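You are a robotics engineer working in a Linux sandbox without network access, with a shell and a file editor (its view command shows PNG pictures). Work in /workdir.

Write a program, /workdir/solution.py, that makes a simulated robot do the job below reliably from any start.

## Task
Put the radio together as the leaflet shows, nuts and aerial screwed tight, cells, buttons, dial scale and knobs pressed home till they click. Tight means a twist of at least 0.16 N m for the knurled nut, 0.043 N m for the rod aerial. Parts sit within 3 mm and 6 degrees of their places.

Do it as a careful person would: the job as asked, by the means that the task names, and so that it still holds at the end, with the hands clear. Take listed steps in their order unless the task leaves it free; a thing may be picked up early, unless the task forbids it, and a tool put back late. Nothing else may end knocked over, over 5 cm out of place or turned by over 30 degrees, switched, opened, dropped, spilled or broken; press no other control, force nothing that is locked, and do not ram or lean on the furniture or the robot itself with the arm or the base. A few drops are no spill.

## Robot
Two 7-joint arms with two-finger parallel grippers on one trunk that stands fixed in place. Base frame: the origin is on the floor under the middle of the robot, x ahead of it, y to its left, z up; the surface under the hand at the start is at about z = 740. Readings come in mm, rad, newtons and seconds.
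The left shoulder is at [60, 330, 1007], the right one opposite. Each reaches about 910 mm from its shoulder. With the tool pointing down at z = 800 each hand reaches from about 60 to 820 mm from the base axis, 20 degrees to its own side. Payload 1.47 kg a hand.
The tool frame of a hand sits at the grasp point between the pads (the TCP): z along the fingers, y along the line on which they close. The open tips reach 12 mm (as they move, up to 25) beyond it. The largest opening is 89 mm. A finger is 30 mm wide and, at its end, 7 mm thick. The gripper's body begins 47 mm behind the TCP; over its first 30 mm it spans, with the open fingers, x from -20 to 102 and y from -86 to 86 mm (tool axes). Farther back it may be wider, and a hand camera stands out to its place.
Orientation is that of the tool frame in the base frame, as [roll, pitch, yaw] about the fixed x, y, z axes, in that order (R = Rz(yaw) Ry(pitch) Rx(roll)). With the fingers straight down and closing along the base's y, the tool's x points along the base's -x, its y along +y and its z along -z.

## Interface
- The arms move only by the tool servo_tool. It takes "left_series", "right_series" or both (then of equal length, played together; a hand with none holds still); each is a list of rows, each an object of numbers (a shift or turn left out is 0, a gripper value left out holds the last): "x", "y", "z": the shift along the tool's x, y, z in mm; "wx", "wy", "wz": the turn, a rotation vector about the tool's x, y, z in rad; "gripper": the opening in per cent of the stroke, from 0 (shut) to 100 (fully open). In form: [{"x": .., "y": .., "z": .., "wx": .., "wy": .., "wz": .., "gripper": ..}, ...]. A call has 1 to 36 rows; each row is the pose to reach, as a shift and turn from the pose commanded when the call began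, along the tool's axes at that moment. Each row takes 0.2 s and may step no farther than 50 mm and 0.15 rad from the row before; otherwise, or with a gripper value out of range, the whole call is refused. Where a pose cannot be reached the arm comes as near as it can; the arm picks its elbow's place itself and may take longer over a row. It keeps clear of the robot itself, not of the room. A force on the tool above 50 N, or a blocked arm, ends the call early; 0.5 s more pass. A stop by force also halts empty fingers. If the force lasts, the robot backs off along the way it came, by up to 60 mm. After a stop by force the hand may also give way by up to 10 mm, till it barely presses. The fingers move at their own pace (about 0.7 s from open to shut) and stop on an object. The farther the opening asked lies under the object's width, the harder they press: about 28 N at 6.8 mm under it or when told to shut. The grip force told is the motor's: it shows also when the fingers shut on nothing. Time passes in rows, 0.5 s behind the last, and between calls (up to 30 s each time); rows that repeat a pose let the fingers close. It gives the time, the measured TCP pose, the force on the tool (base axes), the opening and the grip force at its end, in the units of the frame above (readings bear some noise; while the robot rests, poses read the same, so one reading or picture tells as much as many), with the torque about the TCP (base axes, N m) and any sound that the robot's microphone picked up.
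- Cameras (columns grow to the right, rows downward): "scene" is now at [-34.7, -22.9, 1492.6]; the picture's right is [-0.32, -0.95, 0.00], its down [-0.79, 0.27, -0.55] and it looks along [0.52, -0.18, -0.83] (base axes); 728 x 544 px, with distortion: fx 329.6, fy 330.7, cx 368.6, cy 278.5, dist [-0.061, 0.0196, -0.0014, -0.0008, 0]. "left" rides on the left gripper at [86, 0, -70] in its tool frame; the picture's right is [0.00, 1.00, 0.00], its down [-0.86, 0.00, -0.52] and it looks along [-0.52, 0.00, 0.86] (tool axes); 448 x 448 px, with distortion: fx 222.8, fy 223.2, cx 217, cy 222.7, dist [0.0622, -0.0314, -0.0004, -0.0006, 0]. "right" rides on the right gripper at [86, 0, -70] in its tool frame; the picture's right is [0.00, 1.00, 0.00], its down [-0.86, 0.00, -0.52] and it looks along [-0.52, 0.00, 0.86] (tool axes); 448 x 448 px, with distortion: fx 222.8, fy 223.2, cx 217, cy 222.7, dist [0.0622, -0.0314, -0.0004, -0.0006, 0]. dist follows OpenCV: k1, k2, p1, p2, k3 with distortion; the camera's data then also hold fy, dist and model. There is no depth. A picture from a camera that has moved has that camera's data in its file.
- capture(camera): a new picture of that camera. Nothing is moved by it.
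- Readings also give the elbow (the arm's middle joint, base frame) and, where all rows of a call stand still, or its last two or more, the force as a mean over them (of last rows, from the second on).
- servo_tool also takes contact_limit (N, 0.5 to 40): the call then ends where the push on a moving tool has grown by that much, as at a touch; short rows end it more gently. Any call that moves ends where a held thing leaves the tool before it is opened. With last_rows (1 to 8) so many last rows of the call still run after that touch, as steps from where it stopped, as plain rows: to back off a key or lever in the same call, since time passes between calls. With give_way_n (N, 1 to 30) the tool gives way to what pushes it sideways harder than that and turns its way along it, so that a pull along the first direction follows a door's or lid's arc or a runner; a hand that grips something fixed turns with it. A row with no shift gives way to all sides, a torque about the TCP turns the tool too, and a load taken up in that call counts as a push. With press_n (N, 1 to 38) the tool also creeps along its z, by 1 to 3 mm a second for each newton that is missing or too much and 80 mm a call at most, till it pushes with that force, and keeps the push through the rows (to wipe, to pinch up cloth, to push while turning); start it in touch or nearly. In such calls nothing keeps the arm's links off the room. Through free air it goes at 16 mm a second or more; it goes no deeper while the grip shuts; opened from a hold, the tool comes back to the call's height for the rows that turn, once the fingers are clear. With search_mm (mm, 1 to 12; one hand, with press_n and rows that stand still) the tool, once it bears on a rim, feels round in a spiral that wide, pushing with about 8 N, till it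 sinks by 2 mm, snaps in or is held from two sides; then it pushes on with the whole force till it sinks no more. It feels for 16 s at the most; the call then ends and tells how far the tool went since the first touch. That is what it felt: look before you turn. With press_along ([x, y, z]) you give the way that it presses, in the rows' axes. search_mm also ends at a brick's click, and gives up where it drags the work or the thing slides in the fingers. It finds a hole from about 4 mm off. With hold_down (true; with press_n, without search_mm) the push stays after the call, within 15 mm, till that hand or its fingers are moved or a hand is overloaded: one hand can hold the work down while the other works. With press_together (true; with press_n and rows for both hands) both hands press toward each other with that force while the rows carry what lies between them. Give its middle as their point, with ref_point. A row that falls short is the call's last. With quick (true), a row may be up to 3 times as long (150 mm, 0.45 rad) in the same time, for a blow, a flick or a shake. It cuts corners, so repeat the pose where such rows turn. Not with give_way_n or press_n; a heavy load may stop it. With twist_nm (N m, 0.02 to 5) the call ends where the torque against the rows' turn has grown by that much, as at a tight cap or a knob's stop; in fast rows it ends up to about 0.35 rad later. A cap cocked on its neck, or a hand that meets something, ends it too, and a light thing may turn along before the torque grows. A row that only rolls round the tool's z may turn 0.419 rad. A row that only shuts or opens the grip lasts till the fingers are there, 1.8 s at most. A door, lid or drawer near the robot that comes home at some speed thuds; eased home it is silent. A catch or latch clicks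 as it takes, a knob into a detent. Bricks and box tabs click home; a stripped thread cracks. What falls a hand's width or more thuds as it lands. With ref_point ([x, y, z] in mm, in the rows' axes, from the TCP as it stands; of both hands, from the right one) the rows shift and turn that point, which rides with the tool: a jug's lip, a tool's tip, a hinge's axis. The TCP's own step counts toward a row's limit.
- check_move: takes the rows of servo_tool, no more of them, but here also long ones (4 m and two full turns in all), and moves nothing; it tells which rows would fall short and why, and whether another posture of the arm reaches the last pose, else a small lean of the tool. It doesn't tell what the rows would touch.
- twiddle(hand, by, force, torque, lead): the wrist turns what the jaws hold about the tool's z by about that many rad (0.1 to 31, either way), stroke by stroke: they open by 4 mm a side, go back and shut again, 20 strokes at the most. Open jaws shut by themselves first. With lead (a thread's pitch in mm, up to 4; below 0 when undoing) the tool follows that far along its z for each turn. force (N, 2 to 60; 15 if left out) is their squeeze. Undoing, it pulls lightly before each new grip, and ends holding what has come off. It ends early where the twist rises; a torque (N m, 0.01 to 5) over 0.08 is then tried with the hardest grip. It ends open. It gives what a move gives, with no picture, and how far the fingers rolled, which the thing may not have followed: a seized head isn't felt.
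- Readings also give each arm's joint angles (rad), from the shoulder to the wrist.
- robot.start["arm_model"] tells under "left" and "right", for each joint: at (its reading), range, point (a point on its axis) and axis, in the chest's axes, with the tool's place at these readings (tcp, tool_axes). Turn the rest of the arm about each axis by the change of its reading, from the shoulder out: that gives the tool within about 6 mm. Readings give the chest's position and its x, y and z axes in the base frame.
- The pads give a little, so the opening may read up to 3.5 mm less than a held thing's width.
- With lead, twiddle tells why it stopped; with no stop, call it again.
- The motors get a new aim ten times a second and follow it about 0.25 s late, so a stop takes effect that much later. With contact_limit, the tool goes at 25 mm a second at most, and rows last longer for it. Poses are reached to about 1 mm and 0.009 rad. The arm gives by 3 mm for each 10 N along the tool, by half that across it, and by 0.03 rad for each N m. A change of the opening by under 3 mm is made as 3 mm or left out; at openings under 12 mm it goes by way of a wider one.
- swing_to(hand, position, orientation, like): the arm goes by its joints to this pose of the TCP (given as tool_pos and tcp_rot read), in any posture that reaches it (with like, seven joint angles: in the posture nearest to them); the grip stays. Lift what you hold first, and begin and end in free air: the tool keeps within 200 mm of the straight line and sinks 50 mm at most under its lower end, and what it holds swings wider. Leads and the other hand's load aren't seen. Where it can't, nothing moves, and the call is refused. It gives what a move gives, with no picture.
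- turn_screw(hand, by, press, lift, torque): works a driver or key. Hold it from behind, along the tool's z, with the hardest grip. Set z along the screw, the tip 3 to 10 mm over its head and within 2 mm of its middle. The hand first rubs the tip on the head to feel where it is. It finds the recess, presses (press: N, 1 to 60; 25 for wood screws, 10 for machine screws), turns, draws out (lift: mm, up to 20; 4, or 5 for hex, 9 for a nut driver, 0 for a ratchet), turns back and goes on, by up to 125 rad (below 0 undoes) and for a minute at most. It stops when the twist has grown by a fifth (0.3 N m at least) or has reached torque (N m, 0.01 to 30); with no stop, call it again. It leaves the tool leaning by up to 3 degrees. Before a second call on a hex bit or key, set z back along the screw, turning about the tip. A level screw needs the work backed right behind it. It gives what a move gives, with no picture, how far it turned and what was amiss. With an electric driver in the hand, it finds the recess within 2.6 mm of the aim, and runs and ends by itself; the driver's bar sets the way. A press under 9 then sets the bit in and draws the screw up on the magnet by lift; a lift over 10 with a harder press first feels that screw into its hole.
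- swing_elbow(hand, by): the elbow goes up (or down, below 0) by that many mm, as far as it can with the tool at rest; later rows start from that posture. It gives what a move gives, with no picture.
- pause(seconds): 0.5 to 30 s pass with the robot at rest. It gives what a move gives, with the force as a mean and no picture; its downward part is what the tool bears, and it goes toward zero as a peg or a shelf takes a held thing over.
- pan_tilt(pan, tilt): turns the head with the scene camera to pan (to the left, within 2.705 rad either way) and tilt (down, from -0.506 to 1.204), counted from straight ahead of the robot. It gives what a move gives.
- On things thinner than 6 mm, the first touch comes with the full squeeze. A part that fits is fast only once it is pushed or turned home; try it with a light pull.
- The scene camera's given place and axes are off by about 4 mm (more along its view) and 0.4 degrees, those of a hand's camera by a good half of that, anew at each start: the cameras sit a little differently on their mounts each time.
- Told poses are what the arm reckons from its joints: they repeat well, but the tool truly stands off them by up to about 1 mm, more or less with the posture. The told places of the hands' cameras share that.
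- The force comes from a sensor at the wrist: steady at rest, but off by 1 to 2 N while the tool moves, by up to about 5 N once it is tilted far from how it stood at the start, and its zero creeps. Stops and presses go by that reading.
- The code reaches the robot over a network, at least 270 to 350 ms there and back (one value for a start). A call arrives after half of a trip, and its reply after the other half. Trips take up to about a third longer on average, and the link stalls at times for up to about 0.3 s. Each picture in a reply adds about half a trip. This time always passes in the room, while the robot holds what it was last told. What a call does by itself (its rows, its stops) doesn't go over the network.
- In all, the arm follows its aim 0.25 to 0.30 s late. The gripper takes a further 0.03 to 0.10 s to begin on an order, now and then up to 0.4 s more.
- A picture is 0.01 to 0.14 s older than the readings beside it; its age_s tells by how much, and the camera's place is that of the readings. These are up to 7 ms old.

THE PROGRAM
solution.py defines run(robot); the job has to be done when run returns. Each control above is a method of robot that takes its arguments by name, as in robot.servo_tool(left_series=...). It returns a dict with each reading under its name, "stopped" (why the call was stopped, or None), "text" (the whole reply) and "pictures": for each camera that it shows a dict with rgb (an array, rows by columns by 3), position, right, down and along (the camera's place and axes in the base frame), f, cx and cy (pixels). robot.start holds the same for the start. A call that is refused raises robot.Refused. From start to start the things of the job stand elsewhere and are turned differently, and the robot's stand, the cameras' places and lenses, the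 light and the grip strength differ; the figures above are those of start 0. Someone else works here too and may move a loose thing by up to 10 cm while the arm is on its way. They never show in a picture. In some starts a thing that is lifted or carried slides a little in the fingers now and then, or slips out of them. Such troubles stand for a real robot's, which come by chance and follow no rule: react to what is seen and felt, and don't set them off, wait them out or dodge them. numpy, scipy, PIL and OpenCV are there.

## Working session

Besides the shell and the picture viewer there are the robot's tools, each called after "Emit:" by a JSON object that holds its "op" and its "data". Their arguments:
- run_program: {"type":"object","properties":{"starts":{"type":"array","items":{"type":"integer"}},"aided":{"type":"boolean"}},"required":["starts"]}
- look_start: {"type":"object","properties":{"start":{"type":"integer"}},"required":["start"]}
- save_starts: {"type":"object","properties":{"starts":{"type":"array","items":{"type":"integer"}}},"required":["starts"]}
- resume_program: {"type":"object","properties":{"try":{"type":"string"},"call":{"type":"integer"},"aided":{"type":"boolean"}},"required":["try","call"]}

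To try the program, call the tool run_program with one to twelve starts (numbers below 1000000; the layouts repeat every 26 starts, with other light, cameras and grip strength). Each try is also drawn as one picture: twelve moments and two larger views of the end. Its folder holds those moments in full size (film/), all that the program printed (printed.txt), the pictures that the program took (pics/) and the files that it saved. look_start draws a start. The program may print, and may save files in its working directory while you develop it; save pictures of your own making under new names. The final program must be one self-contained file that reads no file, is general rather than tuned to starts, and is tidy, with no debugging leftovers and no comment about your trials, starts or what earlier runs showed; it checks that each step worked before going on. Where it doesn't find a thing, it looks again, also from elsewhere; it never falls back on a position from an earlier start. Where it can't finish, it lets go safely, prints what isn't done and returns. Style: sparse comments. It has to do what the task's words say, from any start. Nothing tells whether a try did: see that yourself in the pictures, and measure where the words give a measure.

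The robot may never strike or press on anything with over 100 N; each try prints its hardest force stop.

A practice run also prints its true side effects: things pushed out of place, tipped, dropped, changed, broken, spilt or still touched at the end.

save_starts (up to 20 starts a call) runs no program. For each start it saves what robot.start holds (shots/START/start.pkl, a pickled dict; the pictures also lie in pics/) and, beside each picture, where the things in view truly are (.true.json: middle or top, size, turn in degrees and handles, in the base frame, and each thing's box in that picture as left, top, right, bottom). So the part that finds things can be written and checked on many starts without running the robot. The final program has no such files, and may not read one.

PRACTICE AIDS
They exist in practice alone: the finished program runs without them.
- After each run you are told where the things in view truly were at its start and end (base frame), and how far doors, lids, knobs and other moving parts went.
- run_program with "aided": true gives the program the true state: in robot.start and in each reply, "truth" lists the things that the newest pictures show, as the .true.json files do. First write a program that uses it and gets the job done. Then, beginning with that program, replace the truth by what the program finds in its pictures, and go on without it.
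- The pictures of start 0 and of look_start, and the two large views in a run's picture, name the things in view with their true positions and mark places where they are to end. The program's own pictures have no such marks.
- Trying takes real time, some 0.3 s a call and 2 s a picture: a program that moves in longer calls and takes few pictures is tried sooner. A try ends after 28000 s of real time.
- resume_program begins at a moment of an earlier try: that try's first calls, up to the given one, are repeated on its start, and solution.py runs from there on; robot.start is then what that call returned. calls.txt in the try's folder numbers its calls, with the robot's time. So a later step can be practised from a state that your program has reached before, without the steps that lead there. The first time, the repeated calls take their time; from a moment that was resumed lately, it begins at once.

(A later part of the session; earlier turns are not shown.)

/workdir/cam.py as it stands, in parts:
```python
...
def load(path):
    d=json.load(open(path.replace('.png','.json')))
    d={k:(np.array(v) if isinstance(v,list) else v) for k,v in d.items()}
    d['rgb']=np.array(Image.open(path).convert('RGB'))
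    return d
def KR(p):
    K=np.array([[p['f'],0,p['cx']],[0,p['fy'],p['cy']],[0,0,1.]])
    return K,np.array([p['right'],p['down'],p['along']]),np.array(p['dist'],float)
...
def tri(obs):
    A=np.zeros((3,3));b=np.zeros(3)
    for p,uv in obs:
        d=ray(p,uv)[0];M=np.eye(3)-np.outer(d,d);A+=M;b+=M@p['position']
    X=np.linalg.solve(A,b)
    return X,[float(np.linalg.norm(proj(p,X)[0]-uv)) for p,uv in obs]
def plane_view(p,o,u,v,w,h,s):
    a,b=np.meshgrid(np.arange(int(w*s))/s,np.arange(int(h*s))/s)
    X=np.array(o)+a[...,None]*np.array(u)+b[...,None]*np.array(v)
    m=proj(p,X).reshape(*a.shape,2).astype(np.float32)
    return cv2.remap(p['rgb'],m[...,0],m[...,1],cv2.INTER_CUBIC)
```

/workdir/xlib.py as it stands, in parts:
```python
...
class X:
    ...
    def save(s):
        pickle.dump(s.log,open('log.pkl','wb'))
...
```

View /workdir/tmp/a.png

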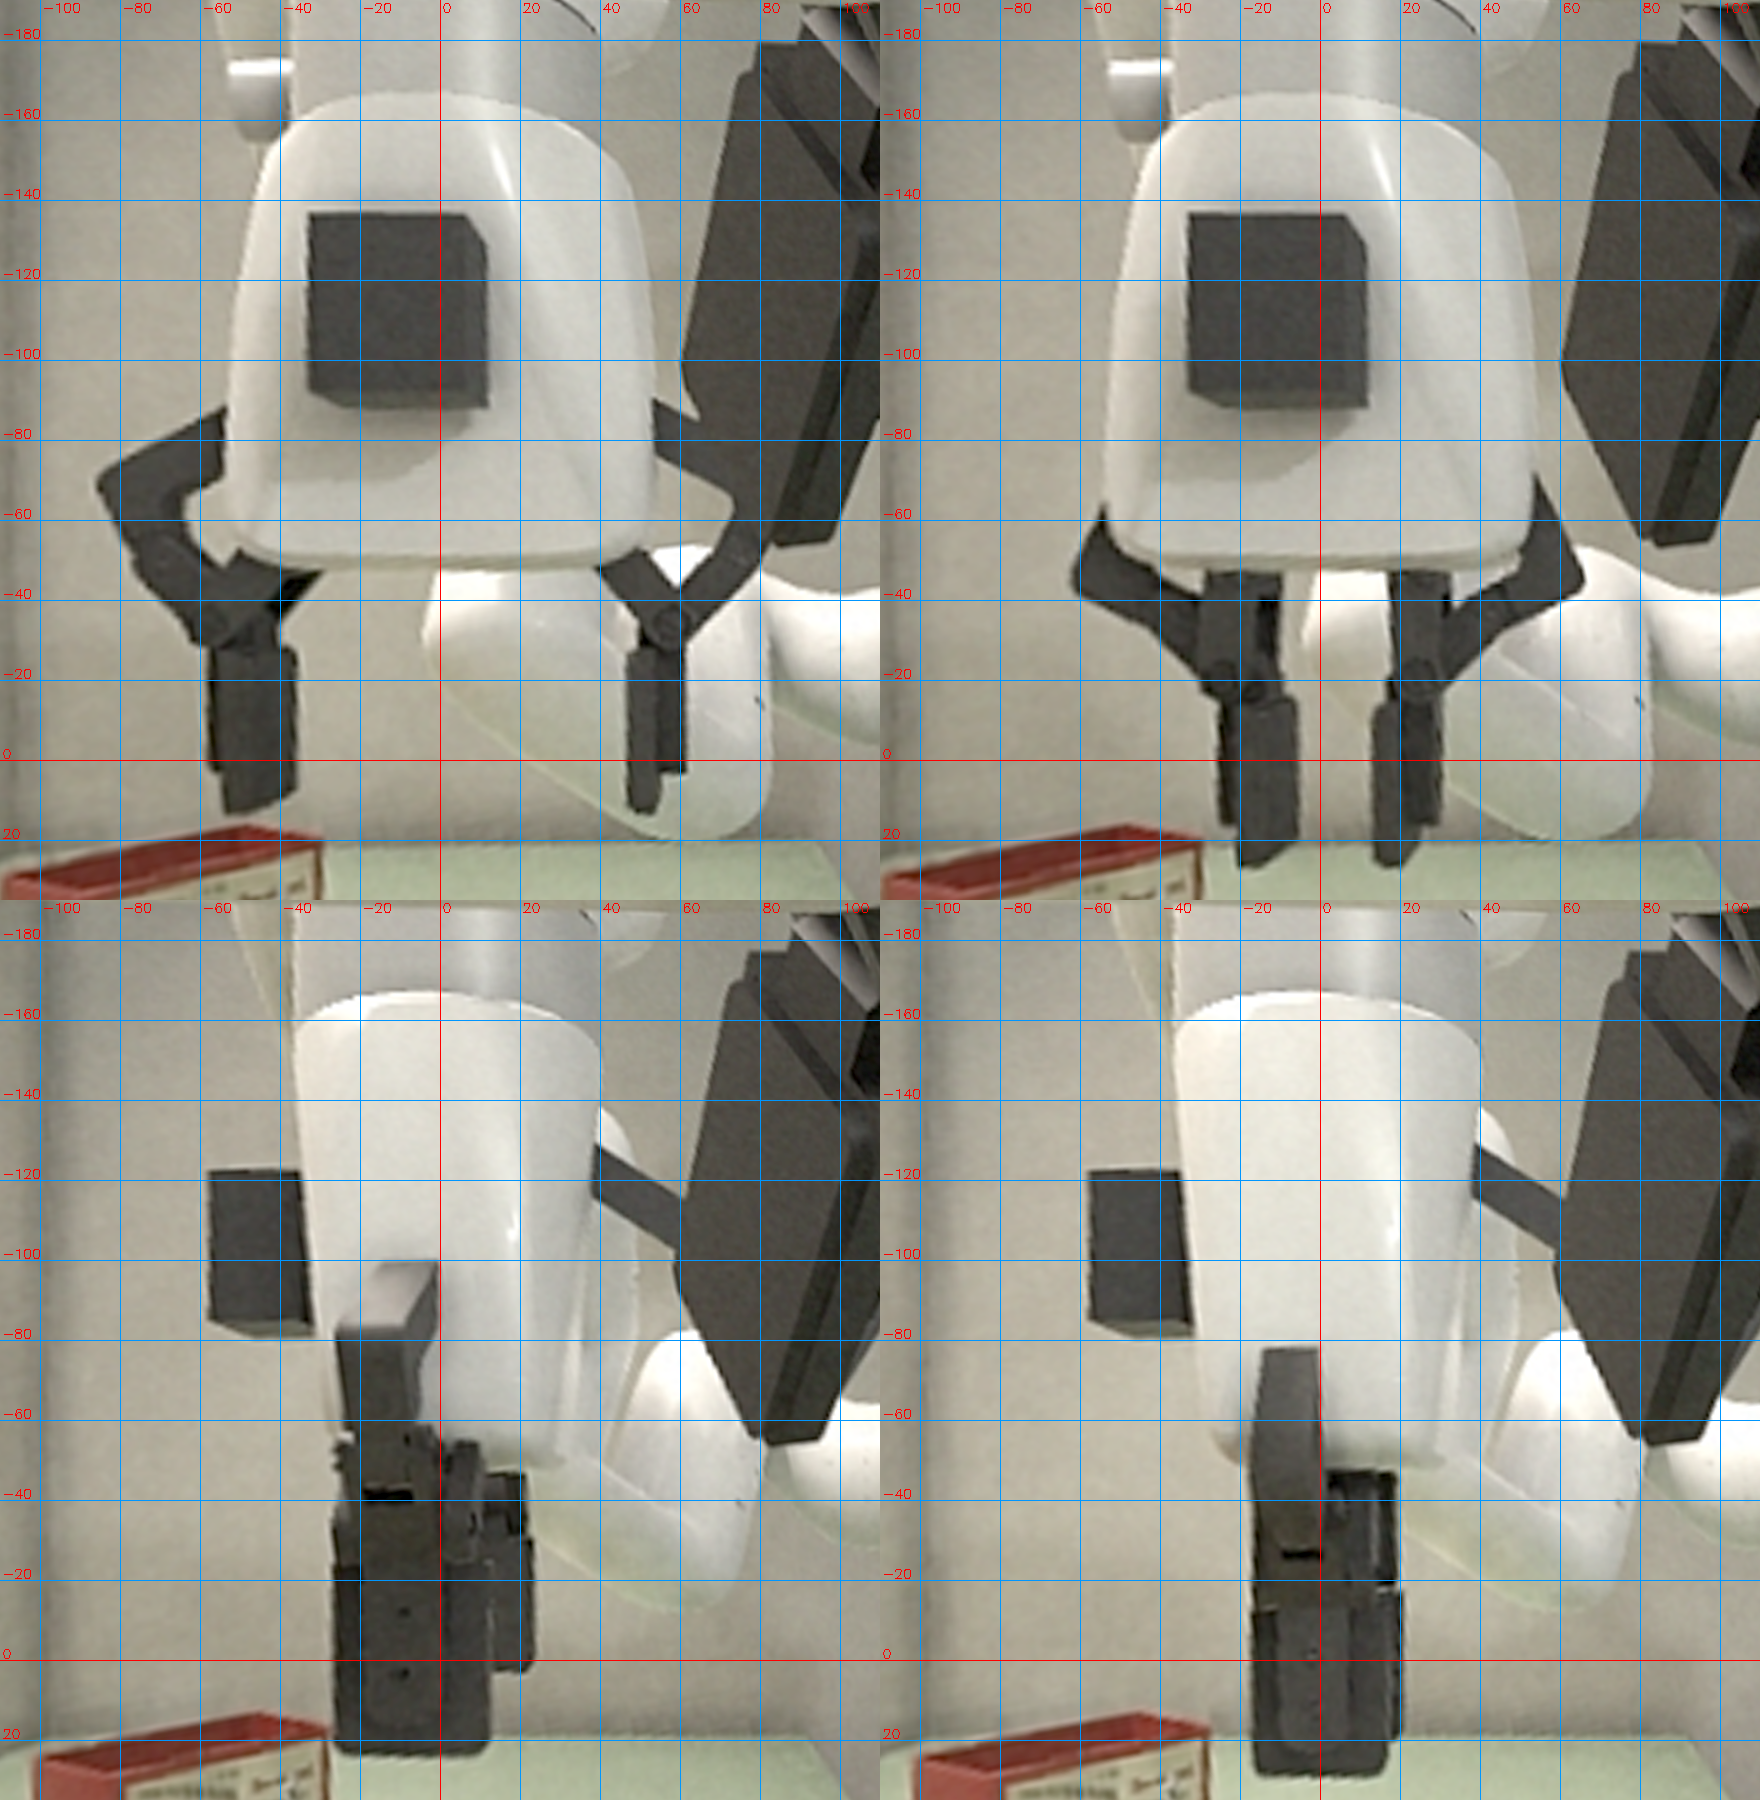

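```bash
cd /workdir; cat > ba.py <<'E'
from cam import *
import glob,sys
from scipy.spatial.transform import Rotation as Rot
from scipy.optimize import least_squares
from scipy.sparse import lil_matrix
run,cam=sys.argv[1],sys.argv[2]
F=sorted(glob.glob(f'runs/{run}/pics/*_{cam}.png'))[1:]
P=[load(f) for f in F]
sift=cv2.SIFT_create(contrastThreshold=0.015,enable_precise_upscale=True)
mask=np.full((448,448),255,np.uint8); mask[385:]=0
cv2.fillPoly(mask,[np.array([[100,258],[135,258],[150,300],[125,390],[0,390],[0,360],[55,335]]),np.array([[295,258],[335,258],[380,335],[448,360],[448,390],[320,390],[290,300]])],0)
fe=[sift.detectAndCompute(cv2.cvtColor(p['rgb'],cv2.COLOR_RGB2GRAY),mask) for p in P]
M=[]
bf=cv2.BFMatcher()
for i in range(len(P)):
    for j in range(i):
        if np.linalg.norm(P[i]['position']-P[j]['position'])<25: continue
        for a,b in bf.knnMatch(fe[i][1],fe[j][1],k=2):
            if a.distance<0.7*b.distance:
                u,v=np.array(fe[i][0][a.queryIdx].pt),np.array(fe[j][0][a.trainIdx].pt)
                if fe[i][0][a.queryIdx].size>7: continue
                X,e=tri([(P[i],u),(P[j],v)])
                if max(e)<4 and 730<X[2]<1010 and X[0]<950 and abs(X[1])<800 and (X-P[i]['position'])@P[i]['along']>50: M.append((i,j,*u,*v))
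M=np.array(M); print(len(M),np.bincount(M[:,:2].astype(int).ravel()))
I,J=M[:,0].astype(int),M[:,1].astype(int)
K,_,D=KR(P[0])
R0=np.array([KR(p)[1] for p in P]); R0=Rot.from_matrix(R0).as_matrix(); C0=np.array([p['position'] for p in P])
def cams(x):
    he=x[:6]; d=x[9:].reshape(-1,6)
    R=Rot.from_rotvec((he[3:]+d[:,3:])/1000).as_matrix()@R0
    C=C0+np.einsum('nji,nj->ni',R0,he[:3]+d[:,:3])
    return R,C
def res(x):
    R,C=cams(x)
    K2=K.copy();K2[0,0]+=x[6];K2[1,1]+=x[6];K2[0,2]+=x[7];K2[1,2]+=x[8]
    un=lambda uv:np.c_[cv2.undistortPoints(uv.reshape(-1,1,2).copy(),K2,D).reshape(-1,2),np.ones(len(uv))]
    a=np.einsum('nji,nj->ni',R[I],un(M[:,2:4]));b=np.einsum('nji,nj->ni',R[J],un(M[:,4:6]))
    t=C[J]-C[I]
    ea,eb=np.cross(t,b),np.cross(a,t)
    e=np.einsum('ni,ni->n',a,ea)/np.sqrt((np.einsum('nij,nj->ni',R[I],ea)[:,:2]**2).sum(1)+(np.einsum('nij,nj->ni',R[J],eb)[:,:2]**2).sum(1))*222
    e=e/0.3; e=np.sign(e)*np.sqrt(2*np.log1p(e*e/2))
    return np.r_[e,x[:6]/[2,2,2,4,4,4],x[6:9]/float(sys.argv[3]),(x[9:].reshape(-1,6)/[.5,.5,.5,1.5,1.5,1.5]).ravel()]
r=least_squares(res,np.zeros(9+6*len(P)),max_nfev=40)
np.set_printoptions(precision=2,suppress=True,linewidth=150)
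print(r.x[:9],np.median(abs(r.fun[:len(M)]))*.3); print(r.x[9:].reshape(-1,6).std(0))
R,C=cams(r.x)
for p,a,c in zip(P,R,C): p['right'],p['down'],p['along']=a; p['position']=c
pickle.dump(dict(zip([f.split('/')[-1][:3] for f in F],P)),open(f'tmp/ba_{run}.pkl','wb'))
E
python3 ba.py 006_start0 right 2; python3 ba.py 006_start0 right 0.01;python3 ba.py 007_start0 left 2; python3 ba.py 007_start0 left 0.01
```

```text
5880 [ 593  381  141  255   86   65   84 1053  752  488  146  634  374  909
  671  983  579  899  677   96   66   65   75  519   54   11   38   11
    4  690  361]
[-0.05 -1.85 -5.52 -0.67  2.79 -2.05  0.12 -0.43 -0.32] 0.12561342526435718
[0.27 0.28 0.21 0.68 0.76 0.45]
5880 [ 593  381  141  255   86   65   84 1053  752  488  146  634  374  909
  671  983  579  899  677   96   66   65   75  519   54   11   38   11
    4  690  361]
[ 0.13 -1.73 -5.45  0.25  1.93 -1.96  0.   -0.   -0.  ] 0.12688191189748046
[0.27 0.29 0.22 0.72 0.73 0.41]
2059 [  2 114  19  23 256  65   3 193   6 227  22 361  29  10 237 170  14   1
 543 340 498 553 432]
[ 2.1  -0.02 -0.84  3.23  3.54 -1.54  1.54 -0.4   0.16] 0.1327347660986506
[0.16 0.28 0.2  0.73 0.41 0.48]
2059 [  2 114  19  23 256  65   3 193   6 227  22 361  29  10 237 170  14   1
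 543 340 498 553 432]
[ 2.26  0.29  0.36  1.9   3.4  -1.2   0.   -0.   -0.  ] 0.13074710765362743
[0.18 0.29 0.18 0.78 0.52 0.46]
```

```bash
cd /workdir; cat > ortho.py <<'E'
from cam import *
def grid(im,x0,y0,s,step=10,flipy=True):
    im=np.ascontiguousarray(im); H,W=im.shape[:2]
    for a in range(int(np.ceil(x0/step))*step,int(x0+W/s),step):
        u=int(round((a-x0)*s)); im[::4,min(u,W-1)]=(0,160,255); cv2.putText(im,str(a),(u+2,12),0,.42,(255,0,255))
    for b in range(int(np.floor(y0/step))*step,int(y0-H/s),-step):
        v=int(round((y0-b)*s)); im[min(v,H-1),::4]=(0,160,255); cv2.putText(im,str(b),(2,v-2),0,.42,(255,0,255))
    return im
def frame(x,y,z,yaw):
    a=np.radians(yaw); return np.array([x,y,z]),np.array([np.cos(a),np.sin(a),0]),np.array([-np.sin(a),np.cos(a),0]),np.array([0,0,1.])
def top(ps,fr,z,x0,x1,y0,y1,s):
    o,ex,ey,ez=fr
    return [plane_view(p,o+ex*x0+ey*y1+ez*z,ex,-ey,x1-x0,y1-y0,s).astype(np.float32) for p in ps]
def front(ps,fr,y,x0,x1,z0,z1,s):
    o,ex,ey,ez=fr
    return [plane_view(p,o+ex*x0+ey*y+ez*z1,ex,-ez,x1-x0,z1-z0,s).astype(np.float32) for p in ps]
def side(ps,fr,x,y0,y1,z0,z1,s):
    o,ex,ey,ez=fr
    return [plane_view(p,o+ex*x+ey*y0+ez*z1,ey,-ez,y1-y0,z1-z0,s).astype(np.float32) for p in ps]
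def mean(l):
    l=np.array(l); m=(l.sum(-1,keepdims=True)>0); return (l*m).sum(0)/np.maximum(m.sum(0),1)
def show(im,g=1.5): return np.clip(im*g,0,255).astype(np.uint8)
E
python3 -c "
from ortho import *
B=pickle.load(open('tmp/ba_006_start0.pkl','rb'))
fr=frame(556,-286,740,-90)
ps=[B[k] for k in ('011','017','023','029','035','041','047','095','107','118')]
for z in np.arange(9,15,.5):
    l=np.array(top(ps,fr,z,-75,75,20,38,3)); l=l[...,0]-l[...,1]; print(z,np.round((l.mean(0)**2).mean(),1),end='; ')
a=grid(show(np.median(top(ps,fr,12,-95,95,-50,50,10),0),1.8),-95,50,10)
b=grid(show(front([B['101']],fr,-31,-95,95,-5,50,10)[0],1.8),-95,50,10)
Image.fromarray(np.vstack([a,b])).save('tmp/a.png')
"
```

```text
9.0 480.9; 9.5 480.2; 10.0 479.2; 10.5 478.0; 11.0 476.5; 11.5 474.7; 12.0 472.6; 12.5 470.2; 13.0 467.6; 13.5 464.6; 14.0 461.4; 14.5 458.0; 
```

View /workdir/tmp/a.png

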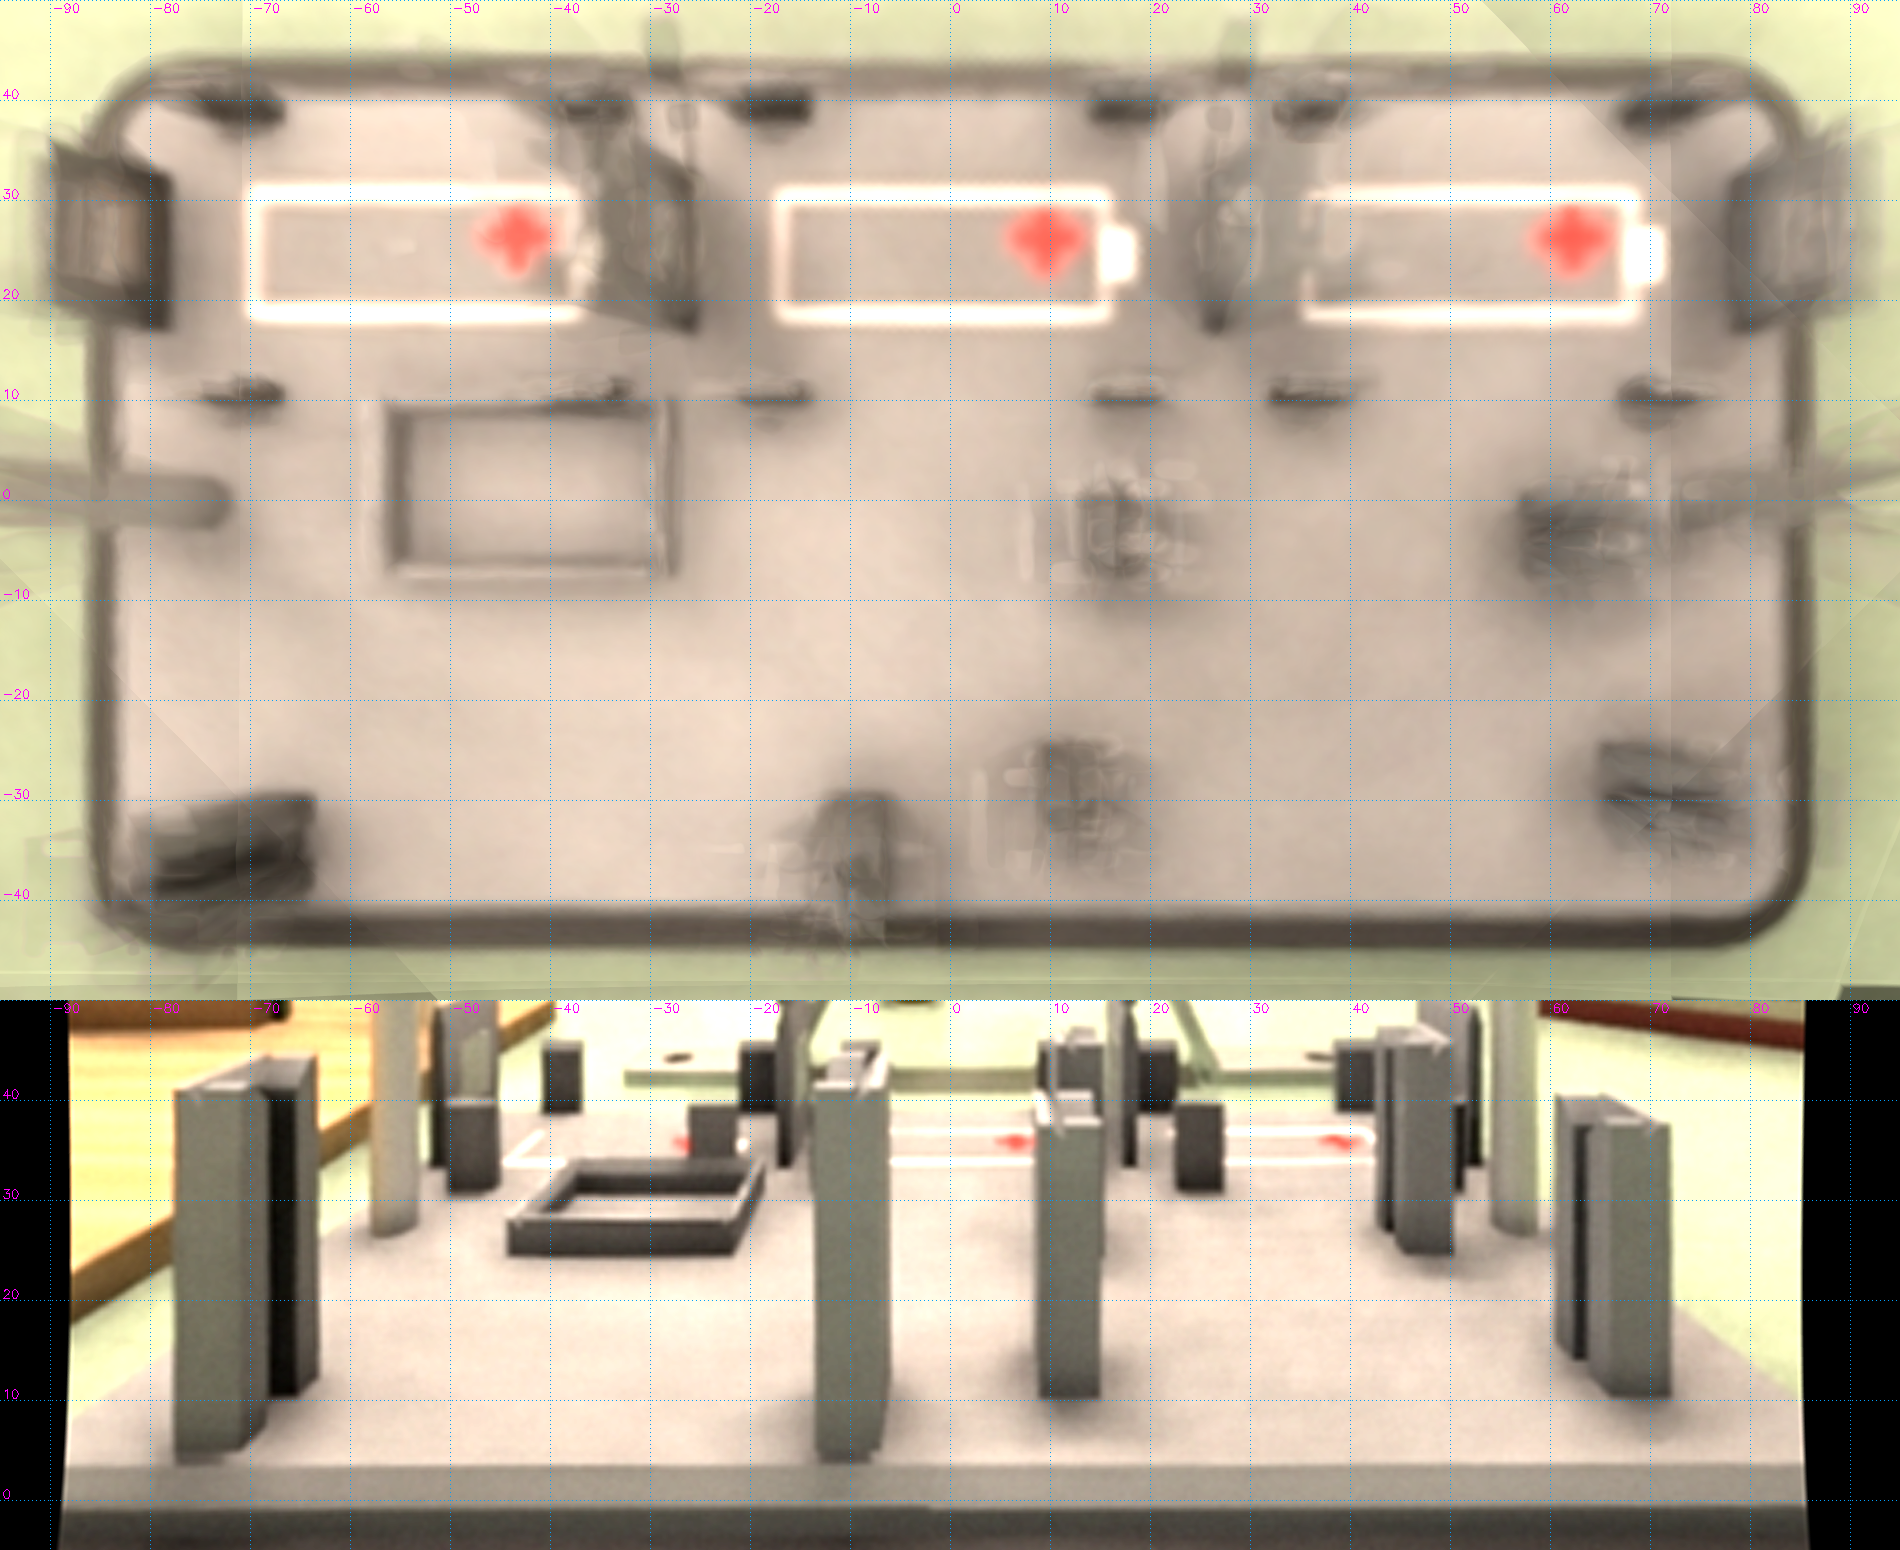

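```bash
mkdir -p /workdir/src; cd /workdir; cat > src/10_base.py <<'E'
import itertools

import cv2
import numpy as np
from scipy.spatial import ConvexHull, cKDTree
from scipy.spatial.transform import Rotation

# Millimetres and radians throughout; a pose is a 4 x 4 matrix.
X, Y, Z = np.eye(3)
DEG = np.pi / 180


def unit(v):
    return v / np.maximum(np.linalg.norm(v, axis=-1, keepdims=True), 1e-12)


def rot(vector):
    return Rotation.from_rotvec(vector).as_matrix()


def rotvec(R):
    return Rotation.from_matrix(R).as_rotvec()


def pose(p=(0, 0, 0), R=np.eye(3)):
    T = np.eye(4)
    T[:3, :3], T[:3, 3] = R, p
    return T


def turn(axis, degrees):
    return pose(R=rot(axis * degrees * DEG))


def inv(T):
    return pose(-T[:3, :3].T @ T[:3, 3], T[:3, :3].T)


def apply(T, points):
    return np.asarray(points, float) @ T[:3, :3].T + T[:3, 3]


def shifted(T, by):
    return pose(by) @ T


def nudged(T, step):
    """T shifted by step[:3] and turned by step[3:] about its own origin, in the outer axes."""
    return pose(T[:3, 3] + step[:3], rot(step[3:]) @ T[:3, :3])


def step_between(A, B):
    return np.r_[B[:3, 3] - A[:3, 3], rotvec(B[:3, :3] @ A[:3, :3].T)]


def gap(A, B):
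    """Distance in mm and angle in degrees between two poses."""
    step = step_between(A, B)
    return np.linalg.norm(step[:3]), np.linalg.norm(step[3:]) / DEG


def align(a, b):
    """The shortest turn that takes direction a to direction b."""
    axis = np.cross(a, b)
    if np.linalg.norm(axis) < 1e-9:
        return np.eye(3) if a @ b > 0 else rot(np.pi * unit(np.cross(a, X if abs(a[0]) < 0.9 else Y)))
    return rot(unit(axis) * np.arctan2(np.linalg.norm(axis), a @ b))


def heading(v):
    return np.arctan2(v[1], v[0]) / DEG

E
cat > src/20_shape.py <<'E'

# ---------------------------------------------------------------- shapes

def box(x0, x1, y0, y1, z0, z1):
    return np.array(list(itertools.product((x0, x1), (y0, y1), (z0, z1))), float)


def slab(x, y, z0, z1, at=(0, 0)):
    return box(at[0] - x / 2, at[0] + x / 2, at[1] - y / 2, at[1] + y / 2, z0, z1)


def lathe(*profile, at=(0, 0), sides=32):
    """A convex body of revolution about z from (radius, height) pairs."""
    a = (np.arange(sides) + 0.5) * 2 * np.pi / sides
    return np.concatenate([np.c_[at[0] + r * np.cos(a), at[1] + r * np.sin(a), np.full(sides, z)] for r, z in profile])


def disc(r, z0, z1, at=(0, 0), sides=32):
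    return lathe((r, z0), (r, z1), at=at, sides=sides)


def outline(x, y, r, steps=6):
    corners = ((1, 1), (-1, 1), (-1, -1), (1, -1))
    return np.array([(sx * (x / 2 - r) + r * np.cos(a), sy * (y / 2 - r) + r * np.sin(a))
                     for k, (sx, sy) in enumerate(corners) for a in (k + np.arange(steps + 1) / steps) * np.pi / 2])


def extrude(points, z0, z1):
    return np.concatenate([np.c_[points, np.full(len(points), z)] for z in (z0, z1)])


class Shape:
    """A union of convex solids, each given as (corner points, material), with samples of its edges and faces."""

    def __init__(self, solids, spacing=2.0):
        self.solids = solids
        self.corners = np.concatenate([points for points, _ in solids])
        planes, edges, faces, first = [], [], [], 0
        for points, material in solids:
            hull = ConvexHull(points)
            equations = hull.equations
            planes.append(equations[np.unique(equations.round(4) + 0.0, axis=0, return_index=True)[1]])
            colour = MATERIALS.index(material)
            for i, triangle in enumerate(hull.simplices):
                faces.append((*(triangle + first), *equations[i, :3], colour))
                for k, j in enumerate(hull.neighbors[i]):
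                    if j > i and equations[i, :3] @ equations[j, :3] < 0.9999:
                        edges.append((*(np.delete(triangle, k) + first), *equations[i, :3], *equations[j, :3], colour))
            first += len(points)
        self.planes = np.concatenate(planes)
        self.starts = np.cumsum([0] + [len(p) for p in planes[:-1]])
        self._sample_edges(np.array(edges), spacing)
        self._sample_faces(np.array(faces), spacing)
        self.middle = (self.corners.min(0) + self.corners.max(0)) / 2
        self.radius = np.linalg.norm(self.corners - self.middle, axis=1).max()

    def _sample_edges(self, edges, spacing):
        ends = edges[:, :2].astype(int)
        length = np.linalg.norm(np.subtract(*self.corners[ends.T]), axis=1)
        count = np.where(length < 0.35, 0, np.maximum(np.round(length / spacing), 1)).astype(int)
        edge = np.repeat(np.arange(len(edges)), count)
        share = (np.arange(len(edge)) - np.repeat(np.cumsum(count) - count, count) + 0.5) / count[edge]
        a, b = self.corners[ends[edge].T]
        at, n1, n2 = a + (b - a) * share[:, None], edges[edge, 2:5], edges[edge, 5:8]
        crease = (n1 * n2).sum(1) < 0.85
        out = unit(n1 + n2)
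        beside = [self.distance(at + 0.12 * unit(n - m * (n * m).sum(1)[:, None]) - 0.03 * m) < 0 for n, m in ((n1, n2), (n2, n1))]
        free = self.distance(at + 0.2 * out) > 0
        keep = (self.distance(at) > -0.02) & ~(crease & free & (beside[0] | beside[1]))
        keep &= free | (self.distance(at + 0.2 * unit(n1 - n2)) > 0.02) | (self.distance(at + 0.2 * unit(n2 - n1)) > 0.02)
        self.edge_ends, self.edge_share = ends[edge][keep], share[keep]
        self.edge, self.along, self.n1, self.n2 = at[keep], unit(b - a)[keep], n1[keep], n2[keep]
        self.crease, self.edge_length = crease[keep], (length / np.maximum(count, 1))[edge][keep]

    def _sample_faces(self, faces, spacing):
        a, b, c = self.corners[faces[:, :3].astype(int).T]
        area = np.cumsum(np.linalg.norm(np.cross(b - a, c - a), axis=1) / 2)
        n = int(area[-1] / spacing ** 2) + 1
        k = np.arange(n) + 0.5
        face = np.searchsorted(area, k / n * area[-1])
        u, v = (k * 0.7548777 % 1)[:, None], (k * 0.5698403 % 1)[:, None]
        u, v = np.where(u + v > 1, 1 - u, u), np.where(u + v > 1, 1 - v, v)
        at, normal = a[face] + u * (b - a)[face] + v * (c - a)[face], faces[face, 3:6]
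        keep = np.flatnonzero(self.distance(at + 0.03 * normal) > 0)
        keep = keep[np.argsort(keep * 0.618034 % 1)]
        self.face, self.normal, self.material = at[keep], normal[keep], faces[face[keep], 6].astype(int)
        self.area = area[-1] * len(keep) / n

    def distance(self, points):
        """A lower bound of each point's distance from the shape; below zero inside it."""
        heights = np.asarray(points, np.float32) @ self.planes[:, :3].T.astype(np.float32) + self.planes[:, 3].astype(np.float32)
        return np.maximum.reduceat(heights, self.starts, axis=1).min(1)

    def hides(self, points, eye):
        """Which points are hidden from the eye by this shape."""
        normals, offsets = self.planes[:, :3].T.astype(np.float32), self.planes[:, 3].astype(np.float32) + 0.12
        here = points.astype(np.float32) @ normals + offsets
        slope = eye.astype(np.float32) @ normals + offsets - here
        t = -here / np.where(np.abs(slope) < 1e-6, 1e-6, slope)
        enter = np.maximum.reduceat(np.where(slope <= -1e-6, t, 0), self.starts, axis=1)
        leave = np.minimum.reduceat(np.where(slope > -1e-6, t, 1), self.starts, axis=1)
        return (np.maximum(enter, 0) < np.minimum(leave, 1)).any(1)

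    def edges_seen(self, eye):
        to_eye = unit(eye - self.edge)
        f1, f2 = (to_eye * self.n1).sum(1), (to_eye * self.n2).sum(1)
        seen = np.flatnonzero((f1 * f2 < 0) | self.crease & (np.maximum(f1, f2) > 0))
        return seen[~self.hides(self.edge[seen], eye)]

E
cat > dv.py <<'E'
"""dev tools: parametric model fitting"""
import pickle,glob,sys
exec(open('src/10_base.py').read()); MATERIALS=['grey','dark','white','red','blue','yellow','brass','copper','cream','maroon','brown','green','steel','wood','table','amber','olive','light']
exec(open('src/20_shape.py').read())
import cam as C
from PIL import Image
np.set_printoptions(precision=2,suppress=True,linewidth=170)
class V:
    def __init__(s,p):
        s.p=p; s.T=pose(p['position'],Rotation.from_matrix(np.array([p['right'],p['down'],p['along']]).T).as_matrix())
        im=cv2.GaussianBlur(np.sqrt(p['rgb'].astype(np.float32)/255+.02),(0,0),0.6)
        s.gx=cv2.Scharr(im,-1,1,0)/32; s.gy=cv2.Scharr(im,-1,0,1)/32
        s.mask=np.ones((448,448),np.uint8); s.mask[388:]=0
        cv2.fillPoly(s.mask,[np.array([[108,260],[130,260],[141,300],[115,390],[0,390],[0,360],[55,335]]),np.array([[303,260],[325,260],[380,335],[448,360],[448,390],[325,390],[295,300]])],0)
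    def proj(s,P):
        p=dict(s.p); p['position']=s.T[:3,3]; p['right'],p['down'],p['along']=s.T[:3,:3].T
        return C.proj(p,P)
def match(v,sh,T,win):
    eye=apply(inv(T),v.T[:3,3]); i=sh.edges_seen(eye)
    P=apply(T,sh.edge[i]); u=v.proj(P); t=v.proj(P+.1*sh.along[i]@T[:3,:3].T)-u
    ln=np.linalg.norm(t,axis=1)*10*sh.edge_length[i]; t=unit(t); n=t[:,::-1]*[1,-1]
    c=apply(inv(v.T),P)
    ok=(u>3).all(1)&(u<444).all(1)&(c[:,2]>20)&(np.abs(c[:,:2]).max(1)<1.3*c[:,2]); ok[ok]=v.mask[u[ok,1].astype(int),u[ok,0].astype(int)]>0
    i,u,n,ln=i[ok],u[ok],n[ok],ln[ok]
    if not len(i): return i,u,n,ln
    k=np.arange(-win-.5,win+.6,.5)
    q=(u[:,None]+k[:,None]*n[:,None]).astype(np.float32)
    gx=cv2.remap(v.gx,q,None,cv2.INTER_CUBIC);gy=cv2.remap(v.gy,q,None,cv2.INTER_CUBIC)
    g=np.linalg.norm(gx*n[:,None,:1]+gy*n[:,None,1:],axis=2); gt=np.linalg.norm(gx*n[:,None,1:]-gy*n[:,None,:1],axis=2)
    pk=(g[:,1:-1]>=g[:,:-2])&(g[:,1:-1]>g[:,2:])&(g[:,1:-1]>1.5*gt[:,1:-1])
    s=pk*np.sqrt(g[:,1:-1])*np.exp(-.5*(k[1:-1]/win*1.5)**2); j=s.argmax(1)+1; r=np.arange(len(j))
    a,b,c=g[r,j-1],g[r,j],g[r,j+1]; d=k[j]+.25*(a-c)/np.minimum(a-2*b+c,-1e-9)
    w=(s.max(1)>0)*b*b/(b*b+.02**2)*np.minimum(ln,4)/3
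    ok=w>.02
    return i[ok],(u+d[:,None]*n)[ok],n[ok],w[ok]
def pfit(build,par,views,T,free=None,wins=(3,3,2,2,1.5,1.5,1.2,1.2),psig=(.4,.0015),osig=(2,2,.3,.002,.002,.02),spacing=2,prior=1.5):
    par=dict(par); names=list(par) if free is None else free
    p0=np.array([par[k] for k in names],float); T0=T.copy(); V0=[v.T.copy() for v in views]
    for win in wins:
        sh=Shape(build(par),spacing)
        dV=[(np.concatenate([a for a,_ in build({**par,k:par[k]+.01})])-sh.corners)/.01 for k in names]
        dP=np.array([d[sh.edge_ends[:,0]]*(1-sh.edge_share[:,None])+d[sh.edge_ends[:,1]]*sh.edge_share[:,None] for d in dV]).reshape(len(names),-1,3) if names else np.zeros((0,len(sh.edge),3))
        N=len(names)+6+6*len(views); Js=[];rs=[];ws=[]
        for vi,v in enumerate(views):
            i,q,n,w=match(v,sh,T,win)
            if not len(i): continue
            P=apply(T,sh.edge[i]); u=v.proj(P)
            G=np.stack([((v.proj(P+.01*e)-u)*n).sum(1)/.01 for e in np.eye(3)],1)
            J=np.zeros((len(i),N)); J[:,:len(names)]=np.einsum('kni,ni->nk',dP[:,i],G@T[:3,:3])
            o=len(names); J[:,o:o+3]=G; J[:,o+3:o+6]=np.cross(P-T[:3,3],G)
            o+=6+6*vi; J[:,o:o+3]=-G; J[:,o+3:o+6]=-np.cross(P-v.T[:3,3],G)
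            Js.append(J);rs.append(((q-u)*n).sum(1));ws.append(w)
        J,r,w=map(np.concatenate,(Js,rs,ws))
        sig=np.r_[np.full(len(names),prior),osig,np.tile(np.repeat(psig,3),len(views))]
        off=np.r_[np.array([par[k] for k in names])-p0,step_between(T0,T),np.concatenate([step_between(a,v.T) for a,v in zip(V0,views)])]
        x=np.zeros(N)
        for it in range(6):
            e=r-J@x; W=w/(1+(e/(.25*win))**2)/1.0
            H=J.T@(J*W[:,None])+np.diag(sig**-2.); x=np.linalg.solve(H,J.T@(W*r)-off/sig**2)
        for k,d in zip(names,x): par[k]+=d
        o=len(names); T=nudged(T,x[o:o+6])
        for vi,v in enumerate(views): v.T=nudged(v.T,x[o+6+6*vi:o+12+6*vi])
    sd=np.sqrt(np.diag(np.linalg.inv(H)))
    print('res',np.median(abs(r-J@x)).round(3),len(r),'T',T[:3,3],rotvec(T[:3,:3])/DEG)
    print(', '.join(f'{k}={par[k]:.2f}'+('?' if s>.3 else '') for k,s in zip(names,sd)))
    return par,T
def overlay(v,sh,T,s=4,gain=1.4,pad=8):
    i=sh.edges_seen(apply(inv(T),v.T[:3,3])); u=v.proj(apply(T,sh.edge[i]))
    u=u[(u>0).all(1)&(u<447).all(1)]
    a=np.maximum(u.min(0).astype(int)-pad,0); b=np.minimum(u.max(0).astype(int)+pad,448)
    im=cv2.resize(v.p['rgb'][a[1]:b[1],a[0]:b[0]],None,fx=s,fy=s,interpolation=cv2.INTER_CUBIC); im=np.clip(im*gain,0,255).astype(np.uint8)
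    for q in ((u-a+.5)*s-.5): cv2.circle(im,tuple(np.round(q*16).astype(int).tolist()),14,(0,255,255),-1,cv2.LINE_AA,4)
    return im[::-1,::-1]
def sheet(ims,out,width=1900):
    x=y=h=0;W=np.zeros((6000,width,3),np.uint8)
    for im in ims:
        im=im[:,:width]
        if x+im.shape[1]>width: x=0;y+=h+2;h=0
        W[y:y+im.shape[0],x:x+im.shape[1]]=im; x+=im.shape[1]+2;h=max(h,im.shape[0])
    Image.fromarray(W[:y+h]).save(out)
E
cat > f1.py <<'E'
from dv import *
B=pickle.load(open('tmp/ba_006_start0.pkl','rb'))
par=dict(bx=178,by=92,br=10,bz=6,fx=168.5,fy=82.5,fr=6,fz=9,fc=.8,sx=76,sr=3,sz=113,st=1.5,
 cy=25,cp=53,rx=17.5,rw=7,ri=13.3,ro=15,rz=21,kx=26.5,kt=1.6,ky0=17,ky1=33,kz=52,ex=79.5,ez=34,
 tx=-42,ty=1,tw=29,td=17.5,tz=13.5,tt=1.6,
 sp=-38,spy=-35,spo=31.5,spi=25,spd=10.5,spz=39,sps=4,
 tu=40,tuy=-28.5,tuo=31,tui=24.5,tud=9.5,tuz=35,tus=2.6,
 am=38,amy=-2,amo=25,ami=18.5,amd=9.5,amz=35,ams=2.6,
 dx0=-18,dx1=16,dy0=17.8,dy1=31.8,dw=1.5, f0=17,f1=33,fz0=58,fz1=68,f0w=2,f1w=2,fh=50,f2=37)
def build(p):
    g=type('P',(),p)
    S=[(extrude(outline(g.bx,g.by,g.br),0,g.bz),'dark'),(np.r_[extrude(outline(g.fx,g.fy,g.fr),g.bz,g.bz)[:28],extrude(outline(g.fx-2*g.fc,g.fy-2*g.fc,g.fr-g.fc),g.fz,g.fz)[:28]],'grey')]
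    for s in (-1,1):
        S.append((lathe((g.sr,g.fz),(g.sr,g.sz-g.st),(g.sr-1,g.sz),at=(s*g.sx,0),sides=16),'steel'))
        S.append((box(s*g.ex-g.kt/2,s*g.ex+g.kt/2,g.ky0,g.ky1,g.fz,g.ez),'grey'))
        S.append((box(s*g.kx-g.kt/2,s*g.kx+g.kt/2,g.ky0,g.ky1,g.fz,g.kz),'grey'))
        for c,y,o,i,d,z,w in ((g.sp,g.spy,g.spo,g.spi,g.spd,g.spz,g.sps),(g.tu,g.tuy,g.tuo,g.tui,g.tud,g.tuz,g.tus),(g.am,g.amy,g.amo,g.ami,g.amd,g.amz,g.ams)):
            for t in (-1,1): S.append((box(c+s*i,c+s*o,y+t*w/2,y+t*d/2,g.fz,z),'grey'))
            S.append((box(c+s*(o-2),c+s*o,y-w/2,y+w/2,g.fz,z),'grey'))
        S.append((box(g.tx+s*g.tw/2,g.tx+s*(g.tw/2-g.tt),g.ty-g.td/2,g.ty+g.td/2,g.fz,g.tz),'grey'))
        S.append((box(g.tx-g.tw/2+g.tt,g.tx+g.tw/2-g.tt,g.ty+s*g.td/2,g.ty+s*(g.td/2-g.tt),g.fz,g.tz),'grey'))
    for k in (-1,0,1):
        c=k*g.cp
        for s in (-1,1):
            for t in (-1,1): S.append((box(c+s*g.rx-g.rw/2,c+s*g.rx+g.rw/2,g.cy+t*g.ri,g.cy+t*g.ro,g.fz,g.rz),'grey'))
        for b in ((g.dx0,g.dx1,g.dy0,g.dy0+g.dw),(g.dx0,g.dx1,g.dy1-g.dw,g.dy1),(g.dx0,g.dx0+g.dw,g.dy0,g.dy1),(g.dx1-g.dw,g.dx1,g.dy0,g.dy1)):
            S.append((box(c+b[0],c+b[1],b[2],b[3],g.fz,g.fz+.15),'white'))
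    return S
if __name__=='__main__':
    vs={k:V(B[k]) for k in sorted(B) if int(k)<=118}
    T=pose((556,-286,740))@turn(Z,-90)
    par,T=pfit(build,par,list(vs.values()),T,free=[k for k in par if k not in ('f0','f1','fz0','fz1','f0w','f1w','fh','f2')],wins=(4,4,3,3,3,2,2,1.5,1.5,1.2))
    pickle.dump((par,T,{k:v.T for k,v in vs.items()}),open('tmp/ch.pkl','wb'))
    sh=Shape(build(par),1)
    sheet([overlay(vs['065'],sh,T,3.5),overlay(vs['071'],sh,T,3.5),overlay(vs['101'],sh,T,4)],'tmp/a.png')
E
time python3 f1.py
```

```text
res 0.238 31734 T [ 555.65 -285.93  740.24] [ -0.07  -0.01 -90.04]
bx=177.64, by=91.75, br=10.17, bz=5.79, fx=170.48, fy=84.16, fr=6.18, fz=10.98, fc=1.57, sx=74.95, sr=2.79, sz=112.82, st=1.48, cy=24.87, cp=52.94, rx=17.49, rw=6.73, ri=13.34, ro=15.09, rz=23.44, kx=26.47, kt=2.28, ky0=17.02, ky1=32.85, kz=51.62, ex=79.44, ez=36.48, tx=-41.92, ty=0.64, tw=28.08, td=14.56, tz=14.95, tt=-0.01, sp=-37.98, spy=-34.00, spo=32.05, spi=26.00, spd=9.72, spz=41.93, sps=3.28, tu=39.92, tuy=-27.96, tuo=31.05, tui=24.98, tud=8.37, tuz=37.58, tus=2.06, am=37.97, amy=-3.00, amo=25.09, ami=18.97, amd=8.29, amz=37.51, ams=2.09, dx0=-17.97, dx1=16.43, dy0=17.97, dy1=31.83, dw=1.90
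real	0m11.888s
user	0m18.665s
sys	0m1.020s
```

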